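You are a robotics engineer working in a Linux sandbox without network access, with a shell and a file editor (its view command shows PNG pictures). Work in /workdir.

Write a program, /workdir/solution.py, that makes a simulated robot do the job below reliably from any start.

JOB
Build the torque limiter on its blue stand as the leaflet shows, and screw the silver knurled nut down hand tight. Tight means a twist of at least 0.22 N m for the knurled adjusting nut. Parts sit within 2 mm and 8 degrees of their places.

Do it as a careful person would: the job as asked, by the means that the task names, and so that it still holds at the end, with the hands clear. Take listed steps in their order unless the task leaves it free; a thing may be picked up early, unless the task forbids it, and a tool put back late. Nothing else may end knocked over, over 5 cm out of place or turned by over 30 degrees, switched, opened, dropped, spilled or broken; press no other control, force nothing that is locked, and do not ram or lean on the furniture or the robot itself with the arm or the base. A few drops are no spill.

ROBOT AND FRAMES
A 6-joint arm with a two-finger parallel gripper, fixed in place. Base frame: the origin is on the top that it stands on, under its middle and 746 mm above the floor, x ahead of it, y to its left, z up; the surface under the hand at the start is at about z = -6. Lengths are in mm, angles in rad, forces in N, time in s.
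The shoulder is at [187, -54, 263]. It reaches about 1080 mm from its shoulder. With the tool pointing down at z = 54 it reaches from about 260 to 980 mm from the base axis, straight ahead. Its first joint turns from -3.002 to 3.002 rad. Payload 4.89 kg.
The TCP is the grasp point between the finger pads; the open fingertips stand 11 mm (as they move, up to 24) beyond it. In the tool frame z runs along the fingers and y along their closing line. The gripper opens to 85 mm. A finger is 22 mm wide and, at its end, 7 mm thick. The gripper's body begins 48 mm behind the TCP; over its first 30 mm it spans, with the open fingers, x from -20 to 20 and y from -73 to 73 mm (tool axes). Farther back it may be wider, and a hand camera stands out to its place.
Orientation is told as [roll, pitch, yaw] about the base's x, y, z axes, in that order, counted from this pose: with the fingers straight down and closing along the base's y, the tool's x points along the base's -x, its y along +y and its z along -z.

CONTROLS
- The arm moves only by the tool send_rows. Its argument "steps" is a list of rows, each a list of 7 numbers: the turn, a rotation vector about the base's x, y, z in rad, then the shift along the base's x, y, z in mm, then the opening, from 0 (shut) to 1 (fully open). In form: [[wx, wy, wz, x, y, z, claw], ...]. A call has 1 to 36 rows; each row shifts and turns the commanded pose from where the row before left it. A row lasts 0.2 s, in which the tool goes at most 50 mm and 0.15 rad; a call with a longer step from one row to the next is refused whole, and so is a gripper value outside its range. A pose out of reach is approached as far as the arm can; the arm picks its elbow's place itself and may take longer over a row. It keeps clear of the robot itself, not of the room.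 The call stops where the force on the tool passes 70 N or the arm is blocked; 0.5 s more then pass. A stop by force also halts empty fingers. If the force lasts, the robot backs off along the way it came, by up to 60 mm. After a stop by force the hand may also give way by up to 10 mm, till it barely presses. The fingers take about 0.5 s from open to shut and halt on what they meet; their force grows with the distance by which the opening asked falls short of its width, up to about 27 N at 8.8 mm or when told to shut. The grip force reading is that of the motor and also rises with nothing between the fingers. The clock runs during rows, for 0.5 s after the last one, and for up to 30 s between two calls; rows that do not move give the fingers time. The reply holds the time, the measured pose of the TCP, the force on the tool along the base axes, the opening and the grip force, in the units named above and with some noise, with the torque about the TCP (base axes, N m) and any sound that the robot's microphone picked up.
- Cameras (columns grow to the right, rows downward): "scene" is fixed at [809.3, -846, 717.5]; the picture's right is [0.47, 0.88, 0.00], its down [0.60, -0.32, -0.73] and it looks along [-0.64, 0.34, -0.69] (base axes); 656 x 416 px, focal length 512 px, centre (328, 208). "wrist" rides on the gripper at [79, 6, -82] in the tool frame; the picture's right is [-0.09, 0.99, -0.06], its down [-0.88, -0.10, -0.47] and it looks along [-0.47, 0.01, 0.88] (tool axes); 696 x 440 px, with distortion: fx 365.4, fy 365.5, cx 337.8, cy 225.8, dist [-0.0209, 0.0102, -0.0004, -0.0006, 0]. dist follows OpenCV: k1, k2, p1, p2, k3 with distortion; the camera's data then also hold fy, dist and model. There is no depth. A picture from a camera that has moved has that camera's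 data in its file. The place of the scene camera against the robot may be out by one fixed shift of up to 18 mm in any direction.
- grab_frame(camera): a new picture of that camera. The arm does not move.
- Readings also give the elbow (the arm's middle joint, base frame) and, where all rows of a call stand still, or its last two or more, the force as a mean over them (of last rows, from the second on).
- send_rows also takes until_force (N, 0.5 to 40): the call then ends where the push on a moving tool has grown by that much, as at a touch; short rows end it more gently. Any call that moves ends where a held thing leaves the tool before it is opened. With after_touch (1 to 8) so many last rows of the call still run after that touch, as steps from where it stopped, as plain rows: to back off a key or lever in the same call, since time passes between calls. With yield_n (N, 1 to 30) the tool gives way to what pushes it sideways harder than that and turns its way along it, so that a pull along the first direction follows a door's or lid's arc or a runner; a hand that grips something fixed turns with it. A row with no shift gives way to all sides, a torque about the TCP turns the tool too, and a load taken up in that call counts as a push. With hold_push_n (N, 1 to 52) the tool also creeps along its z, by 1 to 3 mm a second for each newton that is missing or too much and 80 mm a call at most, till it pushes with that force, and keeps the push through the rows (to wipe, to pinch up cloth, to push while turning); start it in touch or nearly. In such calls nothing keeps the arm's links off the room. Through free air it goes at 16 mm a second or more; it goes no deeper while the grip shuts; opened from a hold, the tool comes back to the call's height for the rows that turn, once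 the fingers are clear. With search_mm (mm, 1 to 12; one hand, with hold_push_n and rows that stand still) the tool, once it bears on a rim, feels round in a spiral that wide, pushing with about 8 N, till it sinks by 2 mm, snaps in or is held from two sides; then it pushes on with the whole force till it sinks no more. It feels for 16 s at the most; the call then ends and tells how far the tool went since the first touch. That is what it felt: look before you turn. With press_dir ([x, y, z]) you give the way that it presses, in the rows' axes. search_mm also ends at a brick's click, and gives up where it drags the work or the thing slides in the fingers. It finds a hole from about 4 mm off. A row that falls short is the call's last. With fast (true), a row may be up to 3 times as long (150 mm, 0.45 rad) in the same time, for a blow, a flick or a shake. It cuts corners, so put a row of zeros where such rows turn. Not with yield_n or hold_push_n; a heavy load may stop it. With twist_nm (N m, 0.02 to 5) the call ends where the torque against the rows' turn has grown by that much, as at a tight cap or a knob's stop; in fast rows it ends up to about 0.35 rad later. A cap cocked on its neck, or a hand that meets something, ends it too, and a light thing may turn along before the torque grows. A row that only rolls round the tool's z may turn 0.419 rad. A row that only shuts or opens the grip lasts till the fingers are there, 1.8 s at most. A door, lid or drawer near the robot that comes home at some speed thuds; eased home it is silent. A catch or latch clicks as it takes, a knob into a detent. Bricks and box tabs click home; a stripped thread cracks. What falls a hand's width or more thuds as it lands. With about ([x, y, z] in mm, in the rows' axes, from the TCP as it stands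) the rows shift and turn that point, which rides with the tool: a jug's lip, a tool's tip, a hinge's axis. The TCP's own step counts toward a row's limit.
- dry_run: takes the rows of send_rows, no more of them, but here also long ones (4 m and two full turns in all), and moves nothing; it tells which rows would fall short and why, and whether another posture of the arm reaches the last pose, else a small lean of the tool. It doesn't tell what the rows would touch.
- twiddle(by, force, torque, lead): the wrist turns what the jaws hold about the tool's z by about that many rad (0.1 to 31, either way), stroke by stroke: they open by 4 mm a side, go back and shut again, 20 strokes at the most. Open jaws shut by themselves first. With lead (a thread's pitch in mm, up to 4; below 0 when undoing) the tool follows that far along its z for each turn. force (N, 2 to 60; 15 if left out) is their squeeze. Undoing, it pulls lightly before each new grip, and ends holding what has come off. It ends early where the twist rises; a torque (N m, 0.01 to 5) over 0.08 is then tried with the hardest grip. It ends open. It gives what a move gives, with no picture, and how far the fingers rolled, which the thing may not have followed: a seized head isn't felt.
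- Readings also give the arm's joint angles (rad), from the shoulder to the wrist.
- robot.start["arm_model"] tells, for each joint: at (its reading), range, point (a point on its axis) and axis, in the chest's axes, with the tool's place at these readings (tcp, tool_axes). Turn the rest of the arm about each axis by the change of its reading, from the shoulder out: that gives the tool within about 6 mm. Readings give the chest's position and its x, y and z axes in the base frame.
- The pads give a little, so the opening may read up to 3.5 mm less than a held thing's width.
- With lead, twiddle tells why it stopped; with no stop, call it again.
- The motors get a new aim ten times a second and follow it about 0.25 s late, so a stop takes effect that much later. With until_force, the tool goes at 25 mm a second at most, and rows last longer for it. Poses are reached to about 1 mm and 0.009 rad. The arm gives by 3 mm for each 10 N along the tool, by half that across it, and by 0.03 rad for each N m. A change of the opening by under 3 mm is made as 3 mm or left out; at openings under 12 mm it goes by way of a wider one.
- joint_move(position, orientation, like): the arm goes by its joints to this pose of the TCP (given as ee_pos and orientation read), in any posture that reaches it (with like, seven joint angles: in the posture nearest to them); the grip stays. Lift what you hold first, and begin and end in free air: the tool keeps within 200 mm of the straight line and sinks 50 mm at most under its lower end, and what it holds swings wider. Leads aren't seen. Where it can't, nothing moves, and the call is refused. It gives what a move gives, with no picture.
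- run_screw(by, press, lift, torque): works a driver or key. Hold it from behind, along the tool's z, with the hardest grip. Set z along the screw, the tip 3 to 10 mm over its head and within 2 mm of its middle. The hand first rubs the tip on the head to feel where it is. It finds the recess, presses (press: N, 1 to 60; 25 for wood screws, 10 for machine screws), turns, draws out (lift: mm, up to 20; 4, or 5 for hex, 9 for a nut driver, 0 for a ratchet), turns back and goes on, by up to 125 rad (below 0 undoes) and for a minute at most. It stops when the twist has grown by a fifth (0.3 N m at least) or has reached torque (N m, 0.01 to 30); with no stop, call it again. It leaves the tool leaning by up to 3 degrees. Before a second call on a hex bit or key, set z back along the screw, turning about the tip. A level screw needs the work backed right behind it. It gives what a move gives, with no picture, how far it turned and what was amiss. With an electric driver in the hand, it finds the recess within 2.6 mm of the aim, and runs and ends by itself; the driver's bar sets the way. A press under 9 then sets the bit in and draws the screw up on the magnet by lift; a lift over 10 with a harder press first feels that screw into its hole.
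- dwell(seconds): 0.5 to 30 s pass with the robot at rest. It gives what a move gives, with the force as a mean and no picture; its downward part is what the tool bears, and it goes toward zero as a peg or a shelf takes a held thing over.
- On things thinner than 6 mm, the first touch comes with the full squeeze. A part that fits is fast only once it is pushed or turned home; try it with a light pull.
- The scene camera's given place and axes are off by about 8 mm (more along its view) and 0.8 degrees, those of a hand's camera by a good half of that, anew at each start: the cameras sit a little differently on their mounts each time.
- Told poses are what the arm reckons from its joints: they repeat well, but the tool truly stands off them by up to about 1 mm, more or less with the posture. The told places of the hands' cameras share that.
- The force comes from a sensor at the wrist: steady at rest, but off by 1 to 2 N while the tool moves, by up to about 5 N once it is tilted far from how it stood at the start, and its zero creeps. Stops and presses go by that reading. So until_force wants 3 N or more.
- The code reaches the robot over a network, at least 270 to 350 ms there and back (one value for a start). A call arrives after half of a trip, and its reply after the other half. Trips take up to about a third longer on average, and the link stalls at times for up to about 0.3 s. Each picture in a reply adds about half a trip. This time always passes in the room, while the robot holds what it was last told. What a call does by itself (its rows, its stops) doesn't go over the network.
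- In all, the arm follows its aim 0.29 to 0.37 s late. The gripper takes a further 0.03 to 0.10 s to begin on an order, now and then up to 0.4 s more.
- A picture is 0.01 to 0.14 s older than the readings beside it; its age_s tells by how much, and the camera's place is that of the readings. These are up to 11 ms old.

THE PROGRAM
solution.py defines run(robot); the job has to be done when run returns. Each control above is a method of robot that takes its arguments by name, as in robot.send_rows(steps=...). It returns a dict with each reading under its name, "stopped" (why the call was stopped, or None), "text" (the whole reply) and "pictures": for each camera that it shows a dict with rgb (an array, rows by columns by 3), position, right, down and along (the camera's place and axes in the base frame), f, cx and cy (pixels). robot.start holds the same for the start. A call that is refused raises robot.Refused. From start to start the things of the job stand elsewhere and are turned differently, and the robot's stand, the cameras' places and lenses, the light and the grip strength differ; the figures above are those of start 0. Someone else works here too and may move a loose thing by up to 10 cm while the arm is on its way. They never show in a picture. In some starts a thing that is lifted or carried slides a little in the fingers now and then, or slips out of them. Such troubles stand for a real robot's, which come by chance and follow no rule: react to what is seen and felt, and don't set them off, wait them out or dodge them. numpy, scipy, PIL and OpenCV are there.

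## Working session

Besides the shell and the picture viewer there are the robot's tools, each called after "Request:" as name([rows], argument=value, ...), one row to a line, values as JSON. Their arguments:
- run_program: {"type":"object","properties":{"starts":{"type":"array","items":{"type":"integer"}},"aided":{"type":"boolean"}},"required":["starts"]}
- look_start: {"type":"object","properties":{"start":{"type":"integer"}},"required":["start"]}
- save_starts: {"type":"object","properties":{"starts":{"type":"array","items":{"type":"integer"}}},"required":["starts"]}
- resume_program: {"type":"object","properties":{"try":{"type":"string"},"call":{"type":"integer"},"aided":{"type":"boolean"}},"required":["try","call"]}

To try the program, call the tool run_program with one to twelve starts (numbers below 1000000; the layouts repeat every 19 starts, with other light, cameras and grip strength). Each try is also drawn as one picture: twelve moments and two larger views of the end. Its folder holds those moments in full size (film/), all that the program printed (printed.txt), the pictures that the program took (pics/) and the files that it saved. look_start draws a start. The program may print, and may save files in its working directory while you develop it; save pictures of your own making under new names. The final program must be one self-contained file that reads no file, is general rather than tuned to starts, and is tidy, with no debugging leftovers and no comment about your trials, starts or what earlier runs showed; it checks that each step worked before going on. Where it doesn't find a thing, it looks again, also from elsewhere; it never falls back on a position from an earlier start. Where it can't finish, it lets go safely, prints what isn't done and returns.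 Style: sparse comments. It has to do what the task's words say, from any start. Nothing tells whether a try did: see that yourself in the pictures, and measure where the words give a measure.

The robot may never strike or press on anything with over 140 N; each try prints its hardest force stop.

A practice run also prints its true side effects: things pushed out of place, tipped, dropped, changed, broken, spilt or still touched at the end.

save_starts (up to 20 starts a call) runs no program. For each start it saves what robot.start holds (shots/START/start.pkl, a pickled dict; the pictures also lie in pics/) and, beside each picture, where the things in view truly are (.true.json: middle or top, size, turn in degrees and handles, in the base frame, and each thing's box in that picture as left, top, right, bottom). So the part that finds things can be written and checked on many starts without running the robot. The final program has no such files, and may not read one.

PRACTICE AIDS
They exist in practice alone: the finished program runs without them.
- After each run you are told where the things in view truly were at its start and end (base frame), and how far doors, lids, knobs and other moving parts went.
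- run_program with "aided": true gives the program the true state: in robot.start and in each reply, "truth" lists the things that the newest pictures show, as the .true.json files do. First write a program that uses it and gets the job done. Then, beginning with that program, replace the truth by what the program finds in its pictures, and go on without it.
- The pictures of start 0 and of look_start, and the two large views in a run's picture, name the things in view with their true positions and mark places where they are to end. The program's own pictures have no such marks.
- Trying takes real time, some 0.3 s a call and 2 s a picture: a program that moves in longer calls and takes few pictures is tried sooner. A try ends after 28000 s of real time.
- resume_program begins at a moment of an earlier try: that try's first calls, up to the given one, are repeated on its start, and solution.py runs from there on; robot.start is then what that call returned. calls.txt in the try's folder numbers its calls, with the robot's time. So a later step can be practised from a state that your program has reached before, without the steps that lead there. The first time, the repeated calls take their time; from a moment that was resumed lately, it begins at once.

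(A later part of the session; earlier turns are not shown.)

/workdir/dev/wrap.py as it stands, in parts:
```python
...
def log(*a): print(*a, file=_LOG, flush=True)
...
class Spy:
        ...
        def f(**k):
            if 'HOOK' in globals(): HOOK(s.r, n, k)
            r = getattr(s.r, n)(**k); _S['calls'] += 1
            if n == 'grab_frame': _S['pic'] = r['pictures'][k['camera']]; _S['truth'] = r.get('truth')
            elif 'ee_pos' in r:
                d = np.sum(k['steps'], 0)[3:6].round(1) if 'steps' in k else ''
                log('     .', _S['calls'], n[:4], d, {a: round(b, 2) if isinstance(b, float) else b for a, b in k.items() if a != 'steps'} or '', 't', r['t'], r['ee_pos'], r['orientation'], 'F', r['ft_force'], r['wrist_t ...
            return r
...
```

```bash
cd /workdir && sed -i 's/ -0\.0/ 0/g' runs/008_start17/log.txt; awk '/^> add  plate/,0' runs/008_start17/log.txt | cut -c1-230 | grep -v "stand_in\|^> spot" | sed 's/\.0,/,/g; s/\.0\]/]/g' | tail -125
```

```text
     . 173 send [0.1 0.  0.2]  t 313.5 [604.3, -33.6, 308.8] [0, 002, 056] F [0.5, -0.3, 0.4] [0.05, 0.08, 0] o 85.0  
< fit_lying_ring [V33] plate = [0.98, P([625.5 -18.2  11.4] y0.0 l[0. 0.])]
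< fit_lying_ring [V33] plate = [0.00, P([886.4 267.5   0.2] y34.9 l[0. 0.])]
< fit_lying_ring [V33] plate = [0.31, P([ 889.1 -354.7   15.1] y-51.7 l[-41.3  41.2])]
< fit_lying_ring [V33] plate = [0.00, P([ 833.2 -280.4    0.2] y-42.7 l[0. 0.])]
> inspect  plate V33 P([625.5 -18.2  11.4] y0.0 l[0. 0.]) #174
     . 175 send [-33.8  88.8   0.2]  t 318.6 [570.3, 56.1, 309.7] [-0.004, 003, 037] F [-0.1, 0, 0.5] [0.01, 0, 0] o 85.0  
     . 176 send [ 0.1 -0.2 -0. ]  t 319.9 [570.6, 55.4, 309.7] [0, 002, 037] F [0.1, -0.8, 0.5] [0.1, 0.01, 01] o 85.0  
< fit_lying_ring [V33, V34] plate = [0.94, P([622.3 -18.4  22.5] y-9.9 l[0. 0.])]
< nearest_leaflet [V34, V32] [622.35 -18.39  -5.41] = None
     . 178 send [  64.2 -107.4    0. ]  t 322.5 [634.7, -52.9, 309.4] [0.002, 0, 037] F [-0.6, 0, 0.3] [-0.01, 06, 0] o 85.0  
     . 179 send [   0.     0.2 -187.1]  t 324.9 [635, -52.5, 121.9] [0, 0.002, 028] F [-0.3, -0.4, 0.7] [0.04, 04, 01] o 85.0  
< fit_lying_ring [V35, V34] plate = [0.91, P([622.5 -18.4  22.5] y0.5 l[0. 0.])]
< inspect = [P([622.5 -18.4  22.5] y0.5 l[0. 0.]), [V35, V34], None]
< find = [P([622.5 -18.4  22.5] y0.5 l[0. 0.]), [V35, V34], None]
> plan_grasp  plate [P([622.5 -18.4  22.5] y0.5 l[0. 0.]), [V35, V34], None] #180
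< plan_grasp = P([622.5 -18.4  36.8] y-1.9 l[0. 0.])
     . 181 send [-12.4  33.8   0.2]  t 327.2 [622.7, -18.3, 122.7] [-0.002, 0, 028] F [0.1, -0.6, 0.5] [0.09, 0.01, 01] o 52.3  
     . 182 send [ -0.1  -0.  -15.7]  t 328.5 [622.4, -18.5, 106.9] [0, 0.002, 037] F [0.1, -0.2, 0.6] [0.03, 0.01, 01] o 52.3  
     . 183 send [  0.   0. -48.] {'until_force': 8} t 331.4 [623, -18.5, 59] [0, 0.002, 037] F [0.4, 0, 0.6] [-0.02, 0.07, 0] o 52.3  
     . 184 send [-0.4  0.1  0. ] {'until_force': 20} t 332.7 [623, -18.5, 59.2] [0, 0.002, 037] F [0.1, 0, 0.5] [-0.01, 0.01, 01] o 52.3  
     . 185 send [-0.4  0.1  0. ] {'until_force': 20} t 333.9 [621.7, -18.6, 59] [0, 0.002, 037] F [-0.2, -0.3, 0.6] [0.02, 02, 01] o 52.3  
     . 186 send [0.6 0.1 0. ] {'until_force': 20} t 335.1 [622.7, -18.5, 58.6] [0, 0.002, 037] F [-0.3, -0.1, 0.6] [0, 05, 01] o 52.3  
     . 187 send [  0.    0.  -21.8] {'until_force': 5} t 338.2 [622.6, -18.4, 37] [0, 0.002, 037] F [-0.3, -0.4, 0.7] [0.05, 05, 01] o 52.3  
> close_on  plate #187
     . 188 send [0. 0. 0.]  t 339.9 [622.6, -18.4, 37.1] [0, 0.002, 028] F [0, -0.6, 1] [0.05, 0.03, 04] o 41.0  
     . 189 send [0. 0. 8.]  t 347.3 [622.9, -18.2, 43.6] [0, 0.003, 031] F [-0.1, -0.4, -0.2] [0.04, 02, 02] o 41.0  
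     . 190 send [ 0.  0. 14.]  t 349.2 [622.6, -18.2, 57.2] [0, 0.003, 031] F [-0.3, -0.3, -0.4] [0.03, 03, 02] o 41.0  
< pick = P([ -0.1  -0.  -14.6] y2.2 l[ 0.  -0.1])
> carry  plate P([ -0.1  -0.  -14.6] y2.2 l[ 0.  -0.1]) #190
> check_stand  #190
     . 191 send [ 0.   0.  64.3]  t 350.6 [622.2, -17.9, 122.3] [0, 0.003, 031] F [-0.1, -0.1, -0.3] [0, 01, 03] o 41.0  
     . 192 send [307.7  67.7   0. ]  t 353.5 [930.2, 50.3, 121.1] [0, 0.005, 0.061] F [-0.5, -0.7, 0] [0.1, 07, 0] o 41.0  
     . 193 send [-0.  -0.2  0.4]  t 354.8 [930.6, 50.2, 122.2] [0, 0.005, 0.061] F [-0.5, -0.3, -0.2] [0.05, 07, 03] o 41.0  
< check_stand = V36
     . 195 send [-21.8   1.8   0.1]  t 357.1 [908.6, 51.1, 121.8] [0, 004, 0.36] F [0.3, -0.4, 0] [0.06, 0.04, 01] o 41.0  
< fit_held_ring [V36, V37] plate = [0.90, P([ -0.1  -0.3 -14.4] y45.5 l[ 0.4 -0.4])]
< carry = P([ -0.1  -0.3 -14.4] y45.5 l[ 0.4 -0.4])
> put_on  plate 64.00 P([ -0.1  -0.3 -14.4] y45.5 l[ 0.4 -0.4]) #196
     . 197 send [  0.2   0.6 -20. ]  t 360.1 [908.6, 51, 101.6] [-0.008, 0.003, -0.132] F [-0.3, 0, 0.2] [0.01, 04, 0] o 41.0  
     . 198 send [ 0.   0.3 -9.8] {'until_force': 8} t 361.9 [908.6, 52.2, 92.2] [-0.008, 0.005, -0.13] F [0, -0.2, 0.5] [0.03, 0, 0] o 41.0  
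     . 199 send [  0.   0. -19.] {'until_force': 5} t 366.5 [908.8, 52.1, 75.9] [-0.008, 0.003, -0.13] F [0.3, 0.1, 1.5] [-0.02, 0.03, 0] o 41.0 stopped in row 18: the force on the tool changed by as much as was ask 
     . 200 send [0. 0. 0.]  t 368.2 [908.9, 52.1, 76] [-0.008, 0.003, -0.13] F [-0.2, -0.2, 1.2] [0.02, 02, 0] o 51.1  
< put_on = 1.75
> excess  plate 64.00 1.75 #200
     . 201 send [ 0.   0.  13.4]  t 369.3 [908.6, 51.9, 88.5] [-0.008, 0.005, -0.13] F [-0.4, -0.6, 0.1] [0.07, 05, 02] o 51.1  
     . 202 send [-0.2 -0.4  0.2]  t 370.6 [908.7, 52.1, 89.3] [0, 0.005, -0.131] F [-0.2, 0, 0.1] [-0.02, 02, 02] o 51.1  
     . 203 send [0. 0. 0.]  t 372.4 [908.7, 52.1, 89.2] [0, 0.005, -0.131] F [-0.3, -0.4, 0.2] [0.06, 04, 03] o 25.4  
     . 204 send [-0.1 -0.4  0. ] {'until_force': 20} t 373.5 [908.6, 50.9, 89.2] [0, 0.005, -0.131] F [-0.1, 0.2, 0.1] [-0.03, 0, 01] o 25.4  
     . 205 send [-0.1  0.5  0. ] {'until_force': 20} t 374.6 [908.5, 52.1, 89.2] [0, 0.005, -0.131] F [-0.2, -0.3, 0.1] [0.04, 02, 01] o 25.4  
     . 206 send [-0.  -0.4  0. ] {'until_force': 20} t 375.8 [908.5, 52, 89.2] [0, 0.005, -0.131] F [0, -0.2, 0.3] [0.02, 01, 02] o 25.4  
     . 207 send [-0.  -0.3  0. ] {'until_force': 20} t 376.9 [908.6, 50.9, 89.2] [0, 0.005, -0.131] F [0, -0.2, 0.5] [0.02, 0.01, 02] o 25.4  
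     . 208 send [ 0.   0.  -9.1] {'until_force': 4} t 379.4 [908.8, 51, 83.6] [0, 0.005, -0.131] F [-0.1, -0.5, 1.1] [0.05, 0.01, 02] o 25.4 stopped in row 7: the force on the tool changed by as much as was aske 
     . 209 send [ 0.  0. -2.] {'until_force': 30} t 381.3 [908.8, 51.1, 83.6] [0, 0.005, -0.131] F [-1.4, -0.3, 5.1] [0.04, 0.02, 01] o 25.4  
< excess = 0.04
> add  nut 70.00 #209
> pick  nut #209
> find  nut #209
     . 211 send [  0.   0. 228.]  t 384.3 [908.4, 51.2, 309.7] [0, 002, -0.131] F [0.1, -0.4, -0.1] [0.04, 0.01, 01] o 84.6  
     . 212 send [-303.9  -75.6   -0. ]  t 387.0 [603.8, -24.5, 309.4] [0.004, 0, 038] F [0.2, -0.2, 0.6] [0.02, 0.05, 01] o 84.6  
     . 213 send [0.2 0.  0.1]  t 388.4 [604.2, -24.2, 309.2] [0.004, 0.002, 038] F [0.4, 0, 0.5] [0, 0.06, 01] o 84.6  
< fit_lying_ring [V39] nut = [1.00, P([ 707.5 -173.2    9.5] y2.1 l[0. 0.])]
< fit_lying_ring [V39] nut = [0.52, P([591.1 191.2  28.1] y10.3 l[-30.6 -20. ])]
< fit_lying_ring [V39] nut = [0.82, P([598.5 303.4  27.7] y-1.2 l[-14.3 -16.6])]
< fit_lying_ring [V39] nut = [0.46, P([ 641.5 -102.    16. ] y-2.8 l[ 9.6 27.2])]
< fit_lying_ring [V39] nut = [0.38, P([661.1 246.4  18.8] y-2.1 l[-23.1 -25.9])]
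< fit_lying_ring [V39] nut = [0.54, P([697.    0.4  31.9] y1.5 l[0. 0.])]
> inspect  nut V39 P([ 707.5 -173.2    9.5] y2.1 l[0. 0.]) #214
     . 215 send [  26.9 -209.5    0.1]  t 393.5 [630.6, -234, 309.3] [0.002, 0.007, -0.262] F [-0.5, -0.3, 0.3] [0.03, 07, 02] o 84.6  
     . 216 send [0.2 0.  0.1]  t 394.9 [630.5, -233.9, 309.7] [-0.002, 0.005, -0.262] F [0, 0, 0.5] [0.01, 0.01, 01] o 84.6  
< fit_lying_ring [V39, V40] nut = [1.00, P([ 708.  -172.9    9.5] y-0.6 l[0. 0.])]
< nearest_leaflet [V40, V38] [ 708.04 -172.92   -5.41] = None
     . 218 send [92.5 84.5  0. ]  t 397.2 [723.1, -148.9, 309.6] [-0.002, 002, -0.262] F [-0.5, -0.6, 0.1] [0.08, 08, 02] o 84.6  
     . 219 send [   0.1   -0.2 -187.2]  t 399.6 [723.7, -149.3, 122.5] [0.002, 004, -0.262] F [-0.2, -0.3, 0.4] [0.05, 02, 0] o 84.6  
< fit_lying_ring [V41, V40] nut = [1.00, P([ 707.8 -172.8    9.5] y0.5 l[0. 0.])]
< inspect = [P([ 707.8 -172.8    9.5] y0.5 l[0. 0.]), [V41, V40], None]
< find = [P([ 707.8 -172.8    9.5] y0.5 l[0. 0.]), [V41, V40], None]
> plan_grasp  nut [P([ 707.8 -172.8    9.5] y0.5 l[0. 0.]), [V41, V40], None] #220
< plan_grasp = P([ 707.8 -172.8   20.1] y-14.9 l[0. 0.])
     . 221 send [-15.7 -23.4  -0. ]  t 401.5 [707.9, -172.6, 122.4] [0.004, 005, -0.262] F [0.1, -0.1, 0.3] [0.01, 0.02, 01] o 49.9  
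     . 222 send [ -0.   -0.  -32.4]  t 402.8 [708.1, -172.5, 90.5] [0.002, 004, -0.262] F [-0.4, -0.4, 0.6] [0.04, 04, 0] o 49.9  
     . 223 send [ -0.1  -0.1 -48.1] {'until_force': 8} t 405.8 [707.8, -172.4, 41.9] [-0.002, 0.005, -0.262] F [-0.2, -0.5, 1] [0.07, 02, 02] o 49.9  
     . 224 send [  0.    0.  -21.8] {'until_force': 5} t 408.9 [707.3, -172.8, 20.3] [-0.002, 0.005, -0.262] F [0, -0.2, 0.7] [0.02, 0, 01] o 49.9  
> close_on  nut #224
     . 225 send [0. 0. 0.]  t 410.6 [707.4, -172.8, 20.3] [0, 0.005, -0.262] F [0, -0.6, 0.7] [0.05, 01, 01] o 38.2  
     . 226 send [ 0.  0. 14.]  t 412.6 [707.8, -172.6, 34.6] [-0.002, 0.005, -0.262] F [0, -0.5, -1] [0.07, 01, 01] o 38.2  
< pick = P([  0.5   0.  -10.8] y15.5 l[ 0.  -0.3])
> carry  nut P([  0.5   0.  -10.8] y15.5 l[ 0.  -0.3]) #226
> check_stand  #226
     . 227 send [ 0.   0.  88.1]  t 414.1 [707.6, -172.7, 122.5] [0, 0.005, -0.262] F [0.1, 0.1, -0.8] [-0.02, 0.01, 02] o 38.2  
     . 228 send [222.3 222.3  -0. ]  t 416.9 [930, 50.2, 122.2] [0, 0, 0.065] F [-0.4, -0.9, -0.9] [0.12, 07, 03] o 38.2  
     . 229 send [ 0.  -0.2  0.1]  t 418.2 [929.8, 48.8, 122.2] [0, 002, 0.063] F [-0.4, -0.4, -0.6] [0.06, 04, 01] o 38.2  
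< check_stand = V42
     . 231 send [-21.5   2.2   0.1]  t 420.5 [908, 51.4, 122.3] [-0.007, 0.002, 0.359] F [0.3, -0.5, -0.2] [0.06, 0.05, 03] o 38.2  
< fit_held_ring [V42, V43] nut = [0.77, P([  0.7  -0.4 -10.7] y17.1 l[ 0.  -0.4])]
< carry = P([  0.7  -0.4 -10.7] y17.1 l[ 0.  -0.4])
> put_on  nut 70.00 P([  0.7  -0.4 -10.7] y17.1 l[ 0.  -0.4]) #232
     . 233 send [ -0.6   0.4 -14.6]  t 422.7 [907.8, 51.5, 108] [0, 0.008, 0.063] F [-0.2, -0.8, 0] [0.11, 02, 01] o 38.2  
     . 234 send [ -0.    0.1 -10.1] {'until_force': 8} t 424.5 [908, 51.7, 98] [0, 0.008, 0.063] F [-0.2, -0.5, 0.1] [0.05, 02, 01] o 38.2  
     . 235 send [  0.    0.  -13.6] {'until_force': 5} t 427.2 [908.3, 51.7, 90] [0, 0.008, 0.063] F [-0.2, -0.6, 0.6] [0.06, 03, 01] o 38.2 stopped in row 10: the force on the tool changed by as much as was ask 
     . 236 send [0. 0. 0.]  t 428.9 [908.3, 51.7, 90] [0, 0.009, 0.065] F [-0.2, -0.1, 0.4] [0, 02, 01] o 48.8  
< put_on = 4.59
> screw_down  70.00 4.59 #236
     . 237 send [ 0.7 -0.4  2.2] {'until_force': 15} t 430.1 [908.1, 51.7, 92.1] [0, 002, 0.065] F [0.1, -0.6, 0.2] [0.07, 0.02, 02] o 48.8  
     . 238 send [ 0.3 -0.1  0. ] {'until_force': 20} t 431.2 [909.2, 50.7, 93] [0, 0, 0.065] F [-0.3, -0.4, 0] [0.05, 03, 01] o 48.8  
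     . 239 send [-0.5  0.6  0. ] {'until_force': 20} t 432.4 [908, 51.7, 92.9] [0, 002, 0.065] F [-0.1, -0.4, -0.3] [0.05, 01, 02] o 48.8  
     . 240 send [ 0.3 -0.1  0. ] {'until_force': 20} t 433.5 [908, 51.6, 92.8] [0, 0, 0.065] F [0, -0.5, -0.5] [0.07, 0, 02] o 48.8  
     . 241 send [ 0.3 -0.   0. ] {'until_force': 20} t 434.7 [909.1, 51.6, 92.7] [0, 0, 0.065] F [-0.3, -0.9, 0.2] [0.11, 04, 02] o 48.8  
     . 242 twid  {'by': 16, 'force': 20, 'torque': 0.35, 'lead': np.float64(1.4)} t 497.6 [908.3, 51.6, 89.9] [0.003, 019, -0.236] F [0.3, -0.5, 0.3] [0.05, 0.04, 01] o 57.7  16.005
     . 243 twid  {'by': 16, 'force': 20, 'torque': 0.35, 'lead': np.float64(1.4)} t 534.8 [907.8, 51.8, 89.3] [0.007, 024, -0.604] F [0.5, -0.5, 0.3] [0.06, 0.07, 01] o 57.7 the twist at the wrist rose to the torque asked for 5.98
     . 244 send [0. 0. 0.]  t 536.5 [907.8, 51.8, 89.3] [0.007, 024, -0.604] F [0.4, -0.3, 0.6] [0.04, 0.06, 01] o 50.3  
> excess  nut 70.00 4.59 #244
     . 245 send [ 0.   0.  17.8]  t 537.7 [907.4, 51.8, 107.2] [0.007, 024, -0.604] F [0.3, -0.2, 0] [0.03, 0.06, 02] o 50.3  
     . 246 send [ 0.8 -0.2 -0. ]  t 539.0 [908, 52, 107.4] [0.004, 0, -0.604] F [-0.2, -0.3, 0.7] [0.05, 03, 03] o 50.3  
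     . 247 send [0. 0. 0.]  t 540.8 [907.9, 52, 107.2] [0.004, 0, -0.604] F [0.1, -0.2, 0.4] [0.02, 0.03, 02] o 25.7  
     . 248 send [ 0.4 -0.3  0. ] {'until_force': 20} t 541.9 [909.4, 51.1, 107.4] [0.004, 0, -0.604] F [-0.2, -0.1, 0.6] [0.02, 03, 01] o 25.7  
     . 249 send [-0.6  0.3  0. ] {'until_force': 20} t 543.0 [908.1, 52.1, 107.1] [0.004, 0, -0.604] F [0.1, -0.5, 0.8] [0.06, 0.02, 0] o 25.7  
     . 250 send [ 0.3 -0.4  0. ] {'until_force': 20} t 544.2 [909.2, 51, 107.3] [0.004, 0, -0.604] F [0.1, 0.2, 0.6] [-0.03, 0.03, 02] o 25.7  
     . 251 send [-0.5  0.4  0. ] {'until_force': 20} t 545.3 [908, 51, 107.3] [0.004, 0, -0.604] F [0, 0, 0.9] [-0.02, 0.01, 02] o 25.7  
     . 252 send [  0.    0.  -12.3] {'until_force': 4} t 548.1 [907.6, 51.6, 98.5] [0.004, 0, -0.604] F [-0.2, -0.2, 1.8] [0.01, 0.02, 0] o 25.7 stopped in row 9: the force on the tool changed by as much as was aske 
     . 253 send [ 0.  0. -2.] {'until_force': 30} t 550.1 [907.7, 51.7, 98.5] [0.002, 0, -0.604] F [-0.8, 0, 5.1] [-0.02, 0.09, 01] o 25.7  
< excess = 0.05
> withdraw  #253
     . 254 send [ 0.   0.  85.9]  t 551.6 [908.1, 51.8, 181.8] [0.004, 0, -0.604] F [0.4, -0.3, 0.3] [0.03, 0.06, 02] o 25.7  
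real time 580.6982095241547
```

View /workdir/runs/008_start17/film.png

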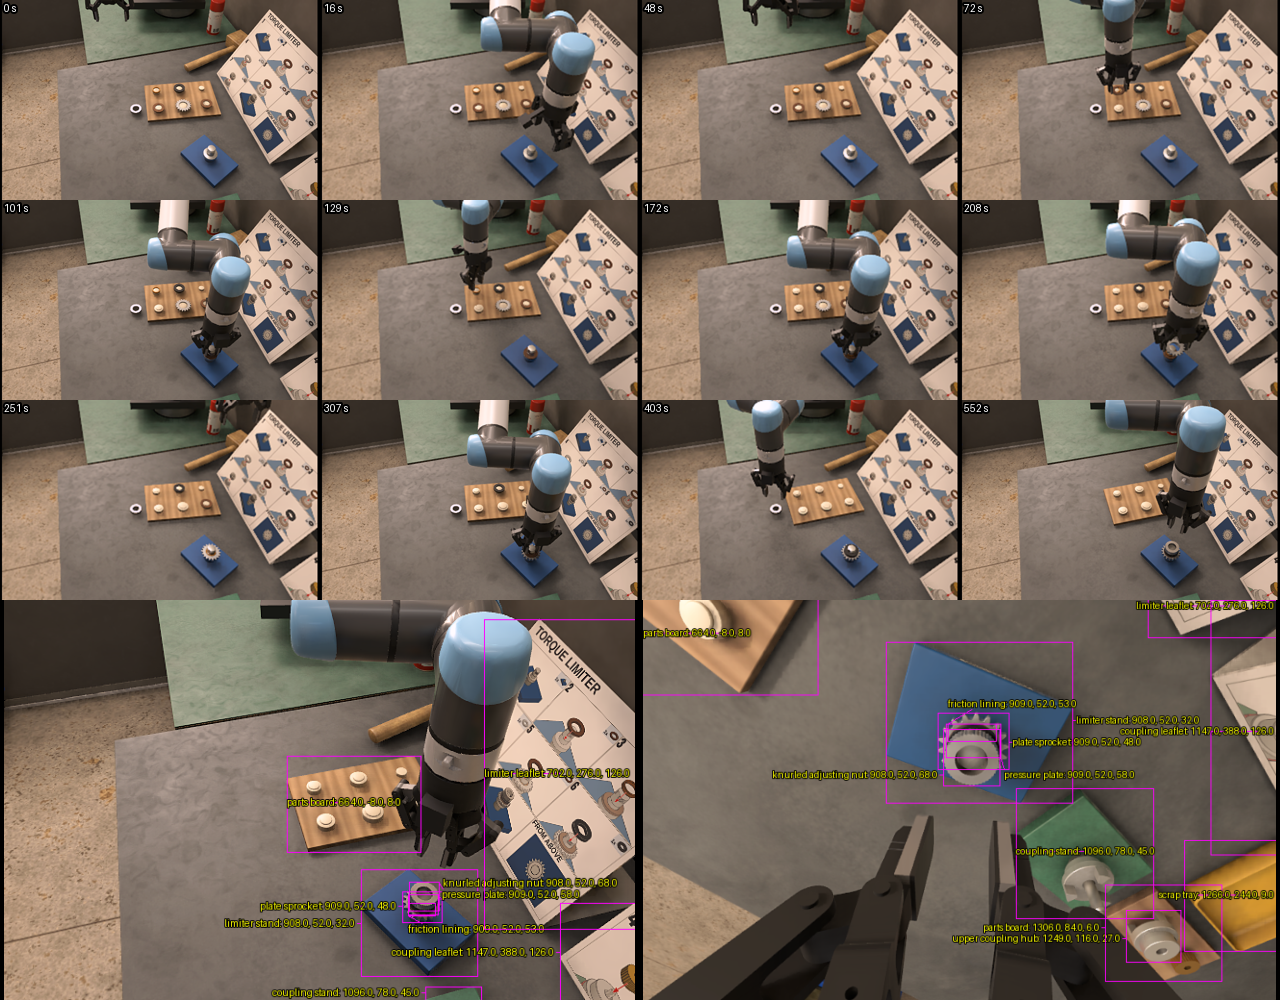

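```bash
cd /workdir && cat > dev/sum.py <<'EOF'
import sys,re,glob
for d in sorted(sum([glob.glob(f'/workdir/runs/{a}*') for a in sys.argv[1:]],[])):
    L=open(d+'/log.txt').read().split('\n'); s=int(d.split('start')[1]); o=[]; cur=''
    num=lambda t:[float(x) for x in re.findall(r'-?\d+\.?\d*',t)]
    for l in L:
        if l.startswith('< calibrate'): o.append('cal'+l[-12:-1].replace(' ',''))
        elif l.startswith('> add'): o.append('| '+l.split()[2][:3])
        elif l.startswith('> inspect'): o.append('i')
        elif l.startswith('< fit_lying_ring'): m=num(l.split('=')[1])
        elif l.startswith('< find ='): o.append('%.0f'%(100*m[0])+(' T%.0f'%(m[5]**2+m[6]**2)**.5 if m[5] or m[6] else ''))
        elif l.startswith('> carry'): p=num(l[l.index('P('):])
        elif l.startswith('< fit_held_ring'):
            h=num(l.split('=')[1]); o.append('h%.0f(%.1f %.1f %.1f p%.0f)'%(100*h[0],h[1]-p[0],h[2],h[3]-p[2],h[6]))
        elif l.startswith('< put_on'): o.append('L%.1f'%num(l)[0])
        elif l.startswith('< excess'): o.append('E%.1f'%num(l)[0])
        elif l.startswith('> spot_stand') and o: o.append('SPOT')
        elif l.startswith('> work') or l.startswith('> put_down') or l.startswith('> take_off') or l.startswith('> unscrew'): o.append(l.split()[1].upper())
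        elif l.startswith('!'):
            t=l.split(' ',2)[2]
            if t!=cur: o.append('!!'+l.split()[1]+':'+t[8:70])
            cur=t; continue
        elif 'Traceback' in l: o.append('CRASH')
        elif 'thud' in l: o.append('THUD')
        elif l.startswith('HOOK'): o.append(l)
        elif l.startswith('real time'): o.append('%.0fs'%num(l)[0])
        cur=''
    print(s,'L%d'%(s%19),' '.join(o))
EOF
python3 dev/sum.py 008_start0
```

```text
0 L0 cal1.00,0.99 | lin i 82 h94(-1.2 0.4 -0.5 p-1) L26.5 E-0.5 | bus i 73 T8 h93(-2.5 0.4 0.2 p-5) L0.6 E-0.6 | spr i 89 h71(-1.3 0.5 0.2 p-0) L5.3 E-0.4 | lin i 86 h95(-1.1 0.4 -0.6 p-0) L2.2 E-0.2 | pla i 85 h84(-0.7 0.3 -1.2 p-1) L-1.3 E-0.4 | nut i 100 h80(-0.5 0.4 -1.1 p-0) L4.4 E0.0 541s
```

Request:
run_program(starts=[96,97,99,100,101,105,107,108,109,110,111,113])

```text
start 96: the program ran to its end; ended at 294 s after 164 calls; force stops 0; side effects: none; picture: runs/009_start96/film.png
truly, at the start (base frame, mm): limiter stand middle [548.0, -229.0, 38.0], turned -133.0 degrees; friction lining middle [724.0, -195.0, 24.0], turned -15.0 degrees; bronze centre bush middle [820.0, -188.0, 25.0], turned -4.0 degrees; plate sprocket middle [731.0, -291.0, 25.0], turned -177.0 degrees; friction lining middle [826.0, -283.0, 24.0], turned 25.0 degrees; pressure plate middle [739.0, -388.0, 25.0], turned 53.0 degrees; knurled adjusting nut middle [863.0, -425.0, 18.0], turned 145.0 degrees; coupling leaflet middle [204.0, -597.0, 136.0], turned 176.0 degrees; coupling stand middle [388.0, -332.0, 47.0], turned 136.0 degrees; scrap tray middle [136.0, -423.0, 9.0], turned 176.0 degrees; upper coupling hub middle [193.0, -307.0, 25.0], turned 176.0 degrees
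truly, at the end (base frame, mm): limiter stand middle [548.0, -229.0, 38.0], turned -133.0 degrees; friction lining middle [723.0, -194.0, 24.0], turned -15.0 degrees; bronze centre bush middle [648.0, -237.0, -1.0], turned -64.0 degrees; plate sprocket middle [731.0, -291.0, 25.0], turned -176.0 degrees; friction lining middle [548.0, -229.0, 52.0], turned 0.0 degrees; pressure plate middle [739.0, -388.0, 25.0], turned 53.0 degrees; knurled adjusting nut middle [863.0, -425.0, 18.0], turned 145.0 degrees; parts board middle [779.0, -288.0, 11.0], turned -176.0 degrees; coupling stand middle [388.0, -332.0, 47.0], turned 136.0 degrees; limiter leaflet middle [673.0, -603.0, 136.0], turned 176.0 degrees
bush: stopped in row 5: the held thing left the tool; the commanded pose is now the measured one
bush: something is in the way beside the bush
bush: something is in the way beside the bush
bush: something is in the way beside the bush
bush: something is in the way beside the bush
bush: something is in the way beside the bush
Not done: the bush couldn't be put in place

start 97: the program ran to its end; ended at 451 s after 237 calls; force stops 9, the hardest at 120 N; side effects: none; picture: runs/009_start97/film.png
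truly, at the start (base frame, mm): limiter stand middle [722.0, -441.0, 34.0], turned 37.0 degrees; friction lining middle [633.0, -296.0, 20.0], turned 173.0 degrees; bronze centre bush middle [451.0, -394.0, 21.0], turned 136.0 degrees; plate sprocket middle [580.0, -370.0, 22.0], turned -19.0 degrees; friction lining middle [505.0, -317.0, 20.0], turned 128.0 degrees; pressure plate middle [529.0, -448.0, 22.0], turned -29.0 degrees; knurled adjusting nut middle [502.0, -515.0, 2.0], turned -49.0 degrees; wooden mallet middle [473.0, -29.0, 25.0], turned 64.0 degrees; lid middle [362.0, 130.0, 145.0], turned -66.0 degrees; bench oil can middle [362.0, 130.0, 74.0], turned -66.0 degrees; limiter leaflet middle [780.0, -145.0, 132.0], turned -33.0 degrees
truly, at the end (base frame, mm): limiter stand middle [722.0, -441.0, 34.0], turned 37.0 degrees; friction lining middle [633.0, -297.0, 20.0], turned 173.0 degrees; bronze centre bush middle [722.0, -442.0, 52.0], turned 167.0 degrees; plate sprocket middle [723.0, -442.0, 53.0], turned -34.0 degrees; pressure plate middle [529.0, -447.0, 22.0], turned -24.0 degrees; knurled adjusting nut middle [502.0, -515.0, 2.0], turned -49.0 degrees; limiter leaflet middle [780.0, -145.0, 132.0], turned -33.0 degrees; wooden mallet middle [473.0, -29.0, 25.0], turned 64.0 degrees
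lining: stopped in row 14: the force on the tool passed its limit at 114 N (the readings are from after the stop); the commanded pose is now the measured one
lining: stopped in row 13: the force on the tool passed its limit at 81 N (the readings are from after the stop); the commanded pose is now the measured one
lining: the lining isn't between the fingers
lining: stopped in row 15: the force on the tool passed its limit at 105 N (the readings are from after the stop); the commanded pose is now the measured one
lining: stopped in row 14: the force on the tool passed its limit at 79 N (the readings are from after the stop); the commanded pose is now the measured one
lining: stopped in row 13: the force on the tool passed its limit at 78 N (the readings are from after the stop); the commanded pose is now the measured one
lining: stopped in row 13: the force on the tool passed its limit at 85 N (the readings are from after the stop); the commanded pose is now the measured one
lining: stopped in row 13: the force on the tool passed its limit at 103 N (the readings are from after the stop); the commanded pose is now the measured one
lining: stopped in row 13: the force on the tool passed its limit at 120 N (the readings are from after the stop); the commanded pose is now the measured one
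lining: stopped in row 13: the force on the tool passed its limit at 82 N (the readings are from after the stop); the commanded pose is now the measured one
Not done: the lining couldn't be put in place

start 99: the program ran to its end; ended at 236 s after 121 calls; force stops 7, the hardest at 120 N; side effects: none; picture: runs/009_start99/film.png
truly, at the start (base frame, mm): limiter stand middle [434.0, -263.0, 42.0], turned -99.0 degrees; friction lining middle [665.0, -261.0, 28.0], turned -165.0 degrees; bronze centre bush middle [761.0, -270.0, 29.0], turned 158.0 degrees; plate sprocket middle [656.0, -355.0, 29.0], turned -25.0 degrees; friction lining middle [643.0, -453.0, 28.0], turned 0.0 degrees; pressure plate middle [751.0, -366.0, 29.0], turned -144.0 degrees; knurled adjusting nut middle [773.0, -492.0, 21.0], turned -150.0 degrees; parts board middle [703.0, -361.0, 14.0], turned 174.0 degrees; coupling stand middle [255.0, -346.0, 50.0], turned -172.0 degrees
truly, at the end (base frame, mm): limiter stand middle [434.0, -263.0, 42.0], turned -99.0 degrees; friction lining middle [665.0, -261.0, 28.0], turned -165.0 degrees; bronze centre bush middle [761.0, -270.0, 29.0], turned 158.0 degrees; plate sprocket middle [656.0, -355.0, 29.0], turned -25.0 degrees; friction lining middle [435.0, -263.0, 55.0], turned 4.0 degrees; pressure plate middle [751.0, -366.0, 29.0], turned -145.0 degrees; knurled adjusting nut middle [773.0, -492.0, 21.0], turned -150.0 degrees; limiter leaflet middle [579.0, -619.0, 126.0], turned 176.0 degrees
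lining: stopped in row 14: the force on the tool passed its limit at 84 N (the readings are from after the stop); the commanded pose is now the measured one
bush: stopped in row 14: the force on the tool passed its limit at 88 N (the readings are from after the stop); the commanded pose is now the measured one
bush: stopped in row 14: the force on the tool passed its limit at 93 N (the readings are from after the stop); the commanded pose is now the measured one
bush: stopped in row 14: the force on the tool passed its limit at 111 N (the readings are from after the stop); the commanded pose is now the measured one
bush: stopped in row 14: the force on the tool passed its limit at 87 N (the readings are from after the stop); the commanded pose is now the measured one
bush: stopped in row 14: the force on the tool passed its limit at 120 N (the readings are from after the stop); the commanded pose is now the measured one
bush: stopped in row 17: the force on the tool passed its limit at 86 N (the readings are from after the stop); the commanded pose is now the measured one
Not done: the bush couldn't be put in place

start 100: the program ran to its end; ended at 361 s after 201 calls; force stops 7, the hardest at 157 N; side effects: none; picture: runs/009_start100/film.png
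truly, at the start (base frame, mm): limiter stand middle [871.0, -78.0, 33.0], turned -160.0 degrees; friction lining middle [710.0, 31.0, 20.0], turned 180.0 degrees; bronze centre bush middle [619.0, -135.0, 21.0], turned -164.0 degrees; plate sprocket middle [708.0, -55.0, 21.0], turned 167.0 degrees; friction lining middle [623.0, -51.0, 20.0], turned -170.0 degrees; pressure plate middle [703.0, -139.0, 21.0], turned 21.0 degrees; knurled adjusting nut middle [893.0, -190.0, 3.0], turned -145.0 degrees; parts board middle [665.0, -53.0, 9.0], turned -3.0 degrees
truly, at the end (base frame, mm): limiter stand middle [871.0, -78.0, 33.0], turned -160.0 degrees; bronze centre bush middle [871.0, -78.0, 49.0], turned -115.0 degrees; plate sprocket middle [871.0, -78.0, 49.0], turned 155.0 degrees; friction lining middle [623.0, -51.0, 20.0], turned -170.0 degrees; pressure plate middle [703.0, -139.0, 21.0], turned 23.0 degrees; knurled adjusting nut middle [893.0, -190.0, 3.0], turned -145.0 degrees; limiter leaflet middle [764.0, 195.0, 120.0], turned -8.0 degrees; wooden mallet middle [466.0, 164.0, 24.0], turned 78.0 degrees
lining: stopped in row 12: the force on the tool passed its limit at 82 N (the readings are from after the stop); the commanded pose is now the measured one
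lining: stopped in row 12: the force on the tool passed its limit at 103 N (the readings are from after the stop); the commanded pose is now the measured one
lining: stopped in row 12: the force on the tool passed its limit at 107 N (the readings are from after the stop); the commanded pose is now the measured one
lining: stopped in row 12: the force on the tool passed its limit at 118 N (the readings are from after the stop); the commanded pose is now the measured one
lining: stopped in row 12: the force on the tool passed its limit at 88 N (the readings are from after the stop); the commanded pose is now the measured one
lining: stopped in row 12: the force on the tool passed its limit at 157 N (the readings are from after the stop); the commanded pose is now the measured one
lining: stopped in row 12: the force on the tool passed its limit at 86 N (the readings are from after the stop); the commanded pose is now the measured one
Not done: the lining couldn't be put in place

start 101: the program ran to its end; ended at 593 s after 267 calls; force stops 0; side effects: none; picture: runs/009_start101/film.png
truly, at the start (base frame, mm): limiter stand middle [618.0, -668.0, 40.0], turned 24.0 degrees; friction lining middle [568.0, -528.0, 26.0], turned -86.0 degrees; bronze centre bush middle [359.0, -523.0, 27.0], turned -78.0 degrees; plate sprocket middle [483.0, -567.0, 27.0], turned 119.0 degrees; friction lining middle [399.0, -606.0, 26.0], turned 123.0 degrees; pressure plate middle [444.0, -483.0, 27.0], turned 163.0 degrees; knurled adjusting nut middle [646.0, -532.0, 8.0], turned 145.0 degrees; parts board middle [463.0, -524.0, 13.0], turned -64.0 degrees; wooden mallet middle [421.0, -290.0, 31.0], turned 43.0 degrees; limiter leaflet middle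 [737.0, -405.0, 129.0], turned -44.0 degrees
truly, at the end (base frame, mm): limiter stand middle [618.0, -668.0, 40.0], turned 24.0 degrees; friction lining middle [619.0, -667.0, 63.0], turned -48.0 degrees; plate sprocket middle [619.0, -668.0, 58.0], turned 110.0 degrees; pressure plate middle [619.0, -668.0, 68.0], turned -156.0 degrees; knurled adjusting nut middle [618.0, -668.0, 80.0], turned -80.0 degrees; coupling stand middle [774.0, -818.0, 50.0], turned -49.0 degrees; parts board middle [465.0, -522.0, 13.0], turned -62.0 degrees; limiter leaflet middle [737.0, -405.0, 129.0], turned -44.0 degrees
plate: stopped in row 3: the held thing left the tool; the commanded pose is now the measured one
The torque limiter is built and its nut is tight.

start 105: the program ran to its end; ended at 610 s after 275 calls; force stops 0; side effects: none; picture: runs/009_start105/film.png
truly, at the start (base frame, mm): limiter stand middle [494.0, -107.0, 35.0], turned 158.0 degrees; friction lining middle [633.0, -37.0, 22.0], turned 39.0 degrees; bronze centre bush middle [701.0, 14.0, 23.0], turned 39.0 degrees; plate sprocket middle [684.0, -104.0, 23.0], turned -128.0 degrees; friction lining middle [734.0, -173.0, 22.0], turned 42.0 degrees; pressure plate middle [751.0, -53.0, 23.0], turned 70.0 degrees; knurled adjusting nut middle [617.0, -268.0, 5.0], turned 13.0 degrees
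truly, at the end (base frame, mm): limiter stand middle [493.0, -106.0, 35.0], turned 159.0 degrees; friction lining middle [493.0, -106.0, 55.0], turned 28.0 degrees; plate sprocket middle [494.0, -106.0, 51.0], turned -132.0 degrees; pressure plate middle [494.0, -106.0, 60.0], turned -22.0 degrees; knurled adjusting nut middle [493.0, -106.0, 70.0], turned 92.0 degrees; coupling stand middle [302.0, -219.0, 46.0], turned -168.0 degrees; parts board middle [717.0, -75.0, 10.0], turned -140.0 degrees; limiter leaflet middle [703.0, -417.0, 131.0], turned -169.0 degrees; upper coupling hub middle [144.0, -250.0, 28.0], turned -168.0 degrees; new spider middle [126.0, -170.0, 17.0], turned -168.0 degrees
plate: stopped in row 28: the held thing left the tool; the commanded pose is now the measured one
The torque limiter is built and its nut is tight.

start 107: the program ran to its end; ended at 103 s after 58 calls; force stops 0; side effects: none; picture: runs/009_start107/film.png
truly, at the start (base frame, mm): limiter stand middle [471.0, -107.0, 31.0], turned -40.0 degrees; friction lining middle [672.0, -191.0, 18.0], turned 170.0 degrees; bronze centre bush middle [767.0, -22.0, 19.0], turned 171.0 degrees; plate sprocket middle [676.0, -106.0, 19.0], turned 18.0 degrees; friction lining middle [764.0, -110.0, 18.0], turned 175.0 degrees; pressure plate middle [680.0, -19.0, 19.0], turned -149.0 degrees; knurled adjusting nut middle [546.0, -317.0, 1.0], turned 96.0 degrees
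truly, at the end (base frame, mm): limiter stand middle [471.0, -107.0, 31.0], turned -40.0 degrees; friction lining middle [471.0, -107.0, 66.0], turned 172.0 degrees; bronze centre bush middle [767.0, -22.0, 19.0], turned 171.0 degrees; plate sprocket middle [676.0, -106.0, 19.0], turned 18.0 degrees; friction lining middle [764.0, -110.0, 18.0], turned 175.0 degrees; pressure plate middle [680.0, -19.0, 19.0], turned -149.0 degrees; knurled adjusting nut middle [546.0, -317.0, 1.0], turned 96.0 degrees; coupling stand middle [298.0, -268.0, 44.0], turned 175.0 degrees; parts board middle [720.0, -107.0, 6.0], turned 178.0 degrees; limiter leaflet middle [664.0, -461.0, 122.0], turned -168.0 degrees; new spider middle [103.0, -198.0, 13.0], turned -171.0 degrees
Not done: not seated

start 108: the program ran to its end; ended at 252 s after 133 calls; force stops 0; side effects: none; picture: runs/009_start108/film.png
truly, at the start (base frame, mm): limiter stand middle [542.0, -157.0, 38.0], turned -26.0 degrees; friction lining middle [692.0, -31.0, 24.0], turned 14.0 degrees; bronze centre bush middle [787.0, -6.0, 25.0], turned -163.0 degrees; plate sprocket middle [716.0, -123.0, 25.0], turned -161.0 degrees; friction lining middle [809.0, -101.0, 24.0], turned 7.0 degrees; pressure plate middle [738.0, -221.0, 25.0], turned 52.0 degrees; knurled adjusting nut middle [828.0, 18.0, 17.0], turned 90.0 degrees; coupling leaflet middle [277.0, -516.0, 134.0], turned -168.0 degrees; coupling stand middle [340.0, -197.0, 44.0], turned -172.0 degrees; upper coupling hub middle [181.0, -235.0, 24.0], turned -168.0 degrees; limiter leaflet middle [721.0, -401.0, 134.0], turned -169.0 degrees; scrap tray middle [165.0, -367.0, 9.0], turned -168.0 degrees; new spider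 middle [165.0, -158.0, 15.0], turned -168.0 degrees; parts board middle [131.0, -205.0, 5.0], turned -168.0 degrees
truly, at the end (base frame, mm): limiter stand middle [542.0, -157.0, 38.0], turned -26.0 degrees; friction lining middle [542.0, -157.0, 52.0], turned -1.0 degrees; bronze centre bush middle [541.0, -157.0, 79.0], turned -130.0 degrees; plate sprocket middle [716.0, -123.0, 25.0], turned -161.0 degrees; friction lining middle [809.0, -101.0, 24.0], turned 7.0 degrees; pressure plate middle [738.0, -221.0, 25.0], turned 52.0 degrees; knurled adjusting nut middle [838.0, 21.0, 14.0], turned 94.0 degrees; coupling stand middle [340.0, -197.0, 44.0], turned -172.0 degrees; parts board middle [763.0, -112.0, 10.0], turned -166.0 degrees; limiter leaflet middle [721.0, -401.0, 134.0], turned -169.0 degrees; upper coupling hub middle [181.0, -235.0, 24.0], turned -168.0 degrees; new spider middle [165.0, -158.0, 15.0], turned -168.0 degrees
bush: stopped in row 3: the held thing left the tool; the commanded pose is now the measured one
bush: something is in the way beside the bush
Not done: not seated

start 109: the program ran to its end; ended at 599 s after 272 calls; force stops 0; side effects: none; picture: runs/009_start109/film.png
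truly, at the start (base frame, mm): limiter stand middle [878.0, 127.0, 32.0], turned -79.0 degrees; friction lining middle [711.0, -132.0, 18.0], turned -11.0 degrees; bronze centre bush middle [617.0, -132.0, 19.0], turned -177.0 degrees; plate sprocket middle [712.0, -38.0, 19.0], turned 2.0 degrees; friction lining middle [618.0, -38.0, 18.0], turned 11.0 degrees; pressure plate middle [711.0, 55.0, 19.0], turned 57.0 degrees; knurled adjusting nut middle [551.0, 54.0, 3.0], turned -17.0 degrees; parts board middle [665.0, -38.0, 5.0], turned 0.0 degrees; wooden mallet middle [407.0, 162.0, 23.0], turned 81.0 degrees
truly, at the end (base frame, mm): limiter stand middle [878.0, 127.0, 32.0], turned -80.0 degrees; plate sprocket middle [878.0, 127.0, 50.0], turned -11.0 degrees; friction lining middle [878.0, 127.0, 56.0], turned 24.0 degrees; pressure plate middle [877.0, 126.0, 61.0], turned 100.0 degrees; knurled adjusting nut middle [878.0, 127.0, 72.0], turned 68.0 degrees; coupling stand middle [1054.0, 83.0, 42.0], turned 7.0 degrees; limiter leaflet middle [732.0, 324.0, 115.0], turned 15.0 degrees; parts board middle [665.0, -38.0, 5.0], turned 0.0 degrees; coupling leaflet middle [1149.0, 400.0, 115.0], turned 9.0 degrees; new spider middle [1243.0, 32.0, 12.0], turned 9.0 degrees; scrap tray middle [1256.0, 247.0, 3.0], turned 9.0 degrees
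bush: the bush isn't between the fingers
The torque limiter is built and its nut is tight.

start 110: the program ran to its end; ended at 619 s after 301 calls; force stops 0; side effects: none; picture: runs/009_start110/film.png
truly, at the start (base frame, mm): limiter stand middle [206.0, 429.0, 33.0], turned 31.0 degrees; friction lining middle [60.0, 544.0, 20.0], turned 125.0 degrees; bronze centre bush middle [35.0, 631.0, 21.0], turned 118.0 degrees; plate sprocket middle [146.0, 567.0, 21.0], turned 84.0 degrees; friction lining middle [234.0, 587.0, 20.0], turned -69.0 degrees; pressure plate middle [123.0, 654.0, 21.0], turned 154.0 degrees; knurled adjusting nut middle [74.0, 738.0, 2.0], turned 22.0 degrees; limiter leaflet middle [420.0, 626.0, 129.0], turned -79.0 degrees; coupling stand middle [254.0, 270.0, 42.0], turned -65.0 degrees; parts board middle [134.0, 610.0, 7.0], turned -75.0 degrees; coupling leaflet middle [541.0, 165.0, 129.0], turned -78.0 degrees
truly, at the end (base frame, mm): limiter stand middle [205.0, 428.0, 33.0], turned 31.0 degrees; friction lining middle [205.0, 428.0, 56.0], turned 109.0 degrees; plate sprocket middle [205.0, 428.0, 51.0], turned 51.0 degrees; pressure plate middle [205.0, 429.0, 61.0], turned -149.0 degrees; knurled adjusting nut middle [205.0, 428.0, 72.0], turned -22.0 degrees; coupling stand middle [254.0, 270.0, 42.0], turned -65.0 degrees; parts board middle [129.0, 609.0, 7.0], turned -82.0 degrees; limiter leaflet middle [420.0, 626.0, 129.0], turned -79.0 degrees; upper coupling hub middle [265.0, 73.0, 25.0], turned -78.0 degrees; new spider middle [177.0, 54.0, 15.0], turned -78.0 degrees; coupling leaflet middle [541.0, 165.0, 129.0], turned -78.0 degrees
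nut: stopped in row 3: the held thing left the tool; the commanded pose is now the measured one
nut: stopped in row 3: the held thing left the tool; the commanded pose is now the measured one
The torque limiter is built and its nut is tight.

start 111: the program ran to its end; ended at 144 s after 72 calls; force stops 6, the hardest at 108 N; side effects: none; picture: runs/009_start111/film.png
truly, at the start (base frame, mm): limiter stand middle [767.0, -417.0, 39.0], turned 70.0 degrees; friction lining middle [546.0, -378.0, 25.0], turned -28.0 degrees; bronze centre bush middle [485.0, -307.0, 26.0], turned -59.0 degrees; plate sprocket middle [619.0, -316.0, 26.0], turned -45.0 degrees; friction lining middle [690.0, -251.0, 25.0], turned 115.0 degrees; pressure plate middle [558.0, -244.0, 26.0], turned -7.0 degrees; knurled adjusting nut middle [481.0, -384.0, 16.0], turned -173.0 degrees; parts board middle [588.0, -280.0, 12.0], turned -49.0 degrees
truly, at the end (base frame, mm): limiter stand middle [767.0, -417.0, 39.0], turned 70.0 degrees; friction lining middle [546.0, -378.0, 25.0], turned -28.0 degrees; bronze centre bush middle [485.0, -307.0, 26.0], turned -59.0 degrees; plate sprocket middle [619.0, -316.0, 26.0], turned -45.0 degrees; friction lining middle [690.0, -251.0, 25.0], turned 115.0 degrees; pressure plate middle [558.0, -244.0, 26.0], turned -7.0 degrees; knurled adjusting nut middle [481.0, -384.0, 16.0], turned -173.0 degrees; limiter leaflet middle [828.0, -113.0, 135.0], turned -43.0 degrees; wooden mallet middle [577.0, 67.0, 30.0], turned 65.0 degrees
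lining: stopped in row 14: the force on the tool passed its limit at 108 N (the readings are from after the stop); the commanded pose is now the measured one
lining: stopped in row 13: the force on the tool passed its limit at 85 N (the readings are from after the stop); the commanded pose is now the measured one
lining: stopped in row 13: the force on the tool passed its limit at 97 N (the readings are from after the stop); the commanded pose is now the measured one
lining: stopped in row 13: the force on the tool passed its limit at 70 N (the readings are from after the stop); the commanded pose is now the measured one
lining: stopped in row 13: the force on the tool passed its limit at 104 N (the readings are from after the stop); the commanded pose is now the measured one
lining: stopped in row 13: the force on the tool passed its limit at 70 N (the readings are from after the stop); the commanded pose is now the measured one
Not done: the lining couldn't be put in place

start 113: the program ran to its end; ended at 545 s after 254 calls; force stops 0; side effects: none; picture: runs/009_start113/film.png
truly, at the start (base frame, mm): limiter stand middle [69.0, 881.0, 36.0], turned 18.0 degrees; friction lining middle [186.0, 673.0, 23.0], turned -88.0 degrees; bronze centre bush middle [185.0, 584.0, 23.0], turned -73.0 degrees; plate sprocket middle [97.0, 675.0, 24.0], turned 71.0 degrees; friction lining middle [94.0, 584.0, 23.0], turned -83.0 degrees; pressure plate middle [8.0, 677.0, 24.0], turned 125.0 degrees; knurled adjusting nut middle [271.0, 662.0, 5.0], turned -63.0 degrees; parts board middle [96.0, 630.0, 10.0], turned 89.0 degrees
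truly, at the end (base frame, mm): limiter stand middle [69.0, 881.0, 36.0], turned 18.0 degrees; plate sprocket middle [68.0, 882.0, 53.0], turned 49.0 degrees; friction lining middle [69.0, 882.0, 58.0], turned -81.0 degrees; pressure plate middle [69.0, 882.0, 63.0], turned -163.0 degrees; knurled adjusting nut middle [69.0, 881.0, 74.0], turned 1.0 degrees; coupling stand middle [76.0, 1059.0, 45.0], turned 94.0 degrees; parts board middle [96.0, 630.0, 10.0], turned 89.0 degrees; limiter leaflet middle [-183.0, 699.0, 129.0], turned 95.0 degrees; coupling leaflet middle [-221.0, 1161.0, 129.0], turned 94.0 degrees
The torque limiter is built and its nut is tight.
```

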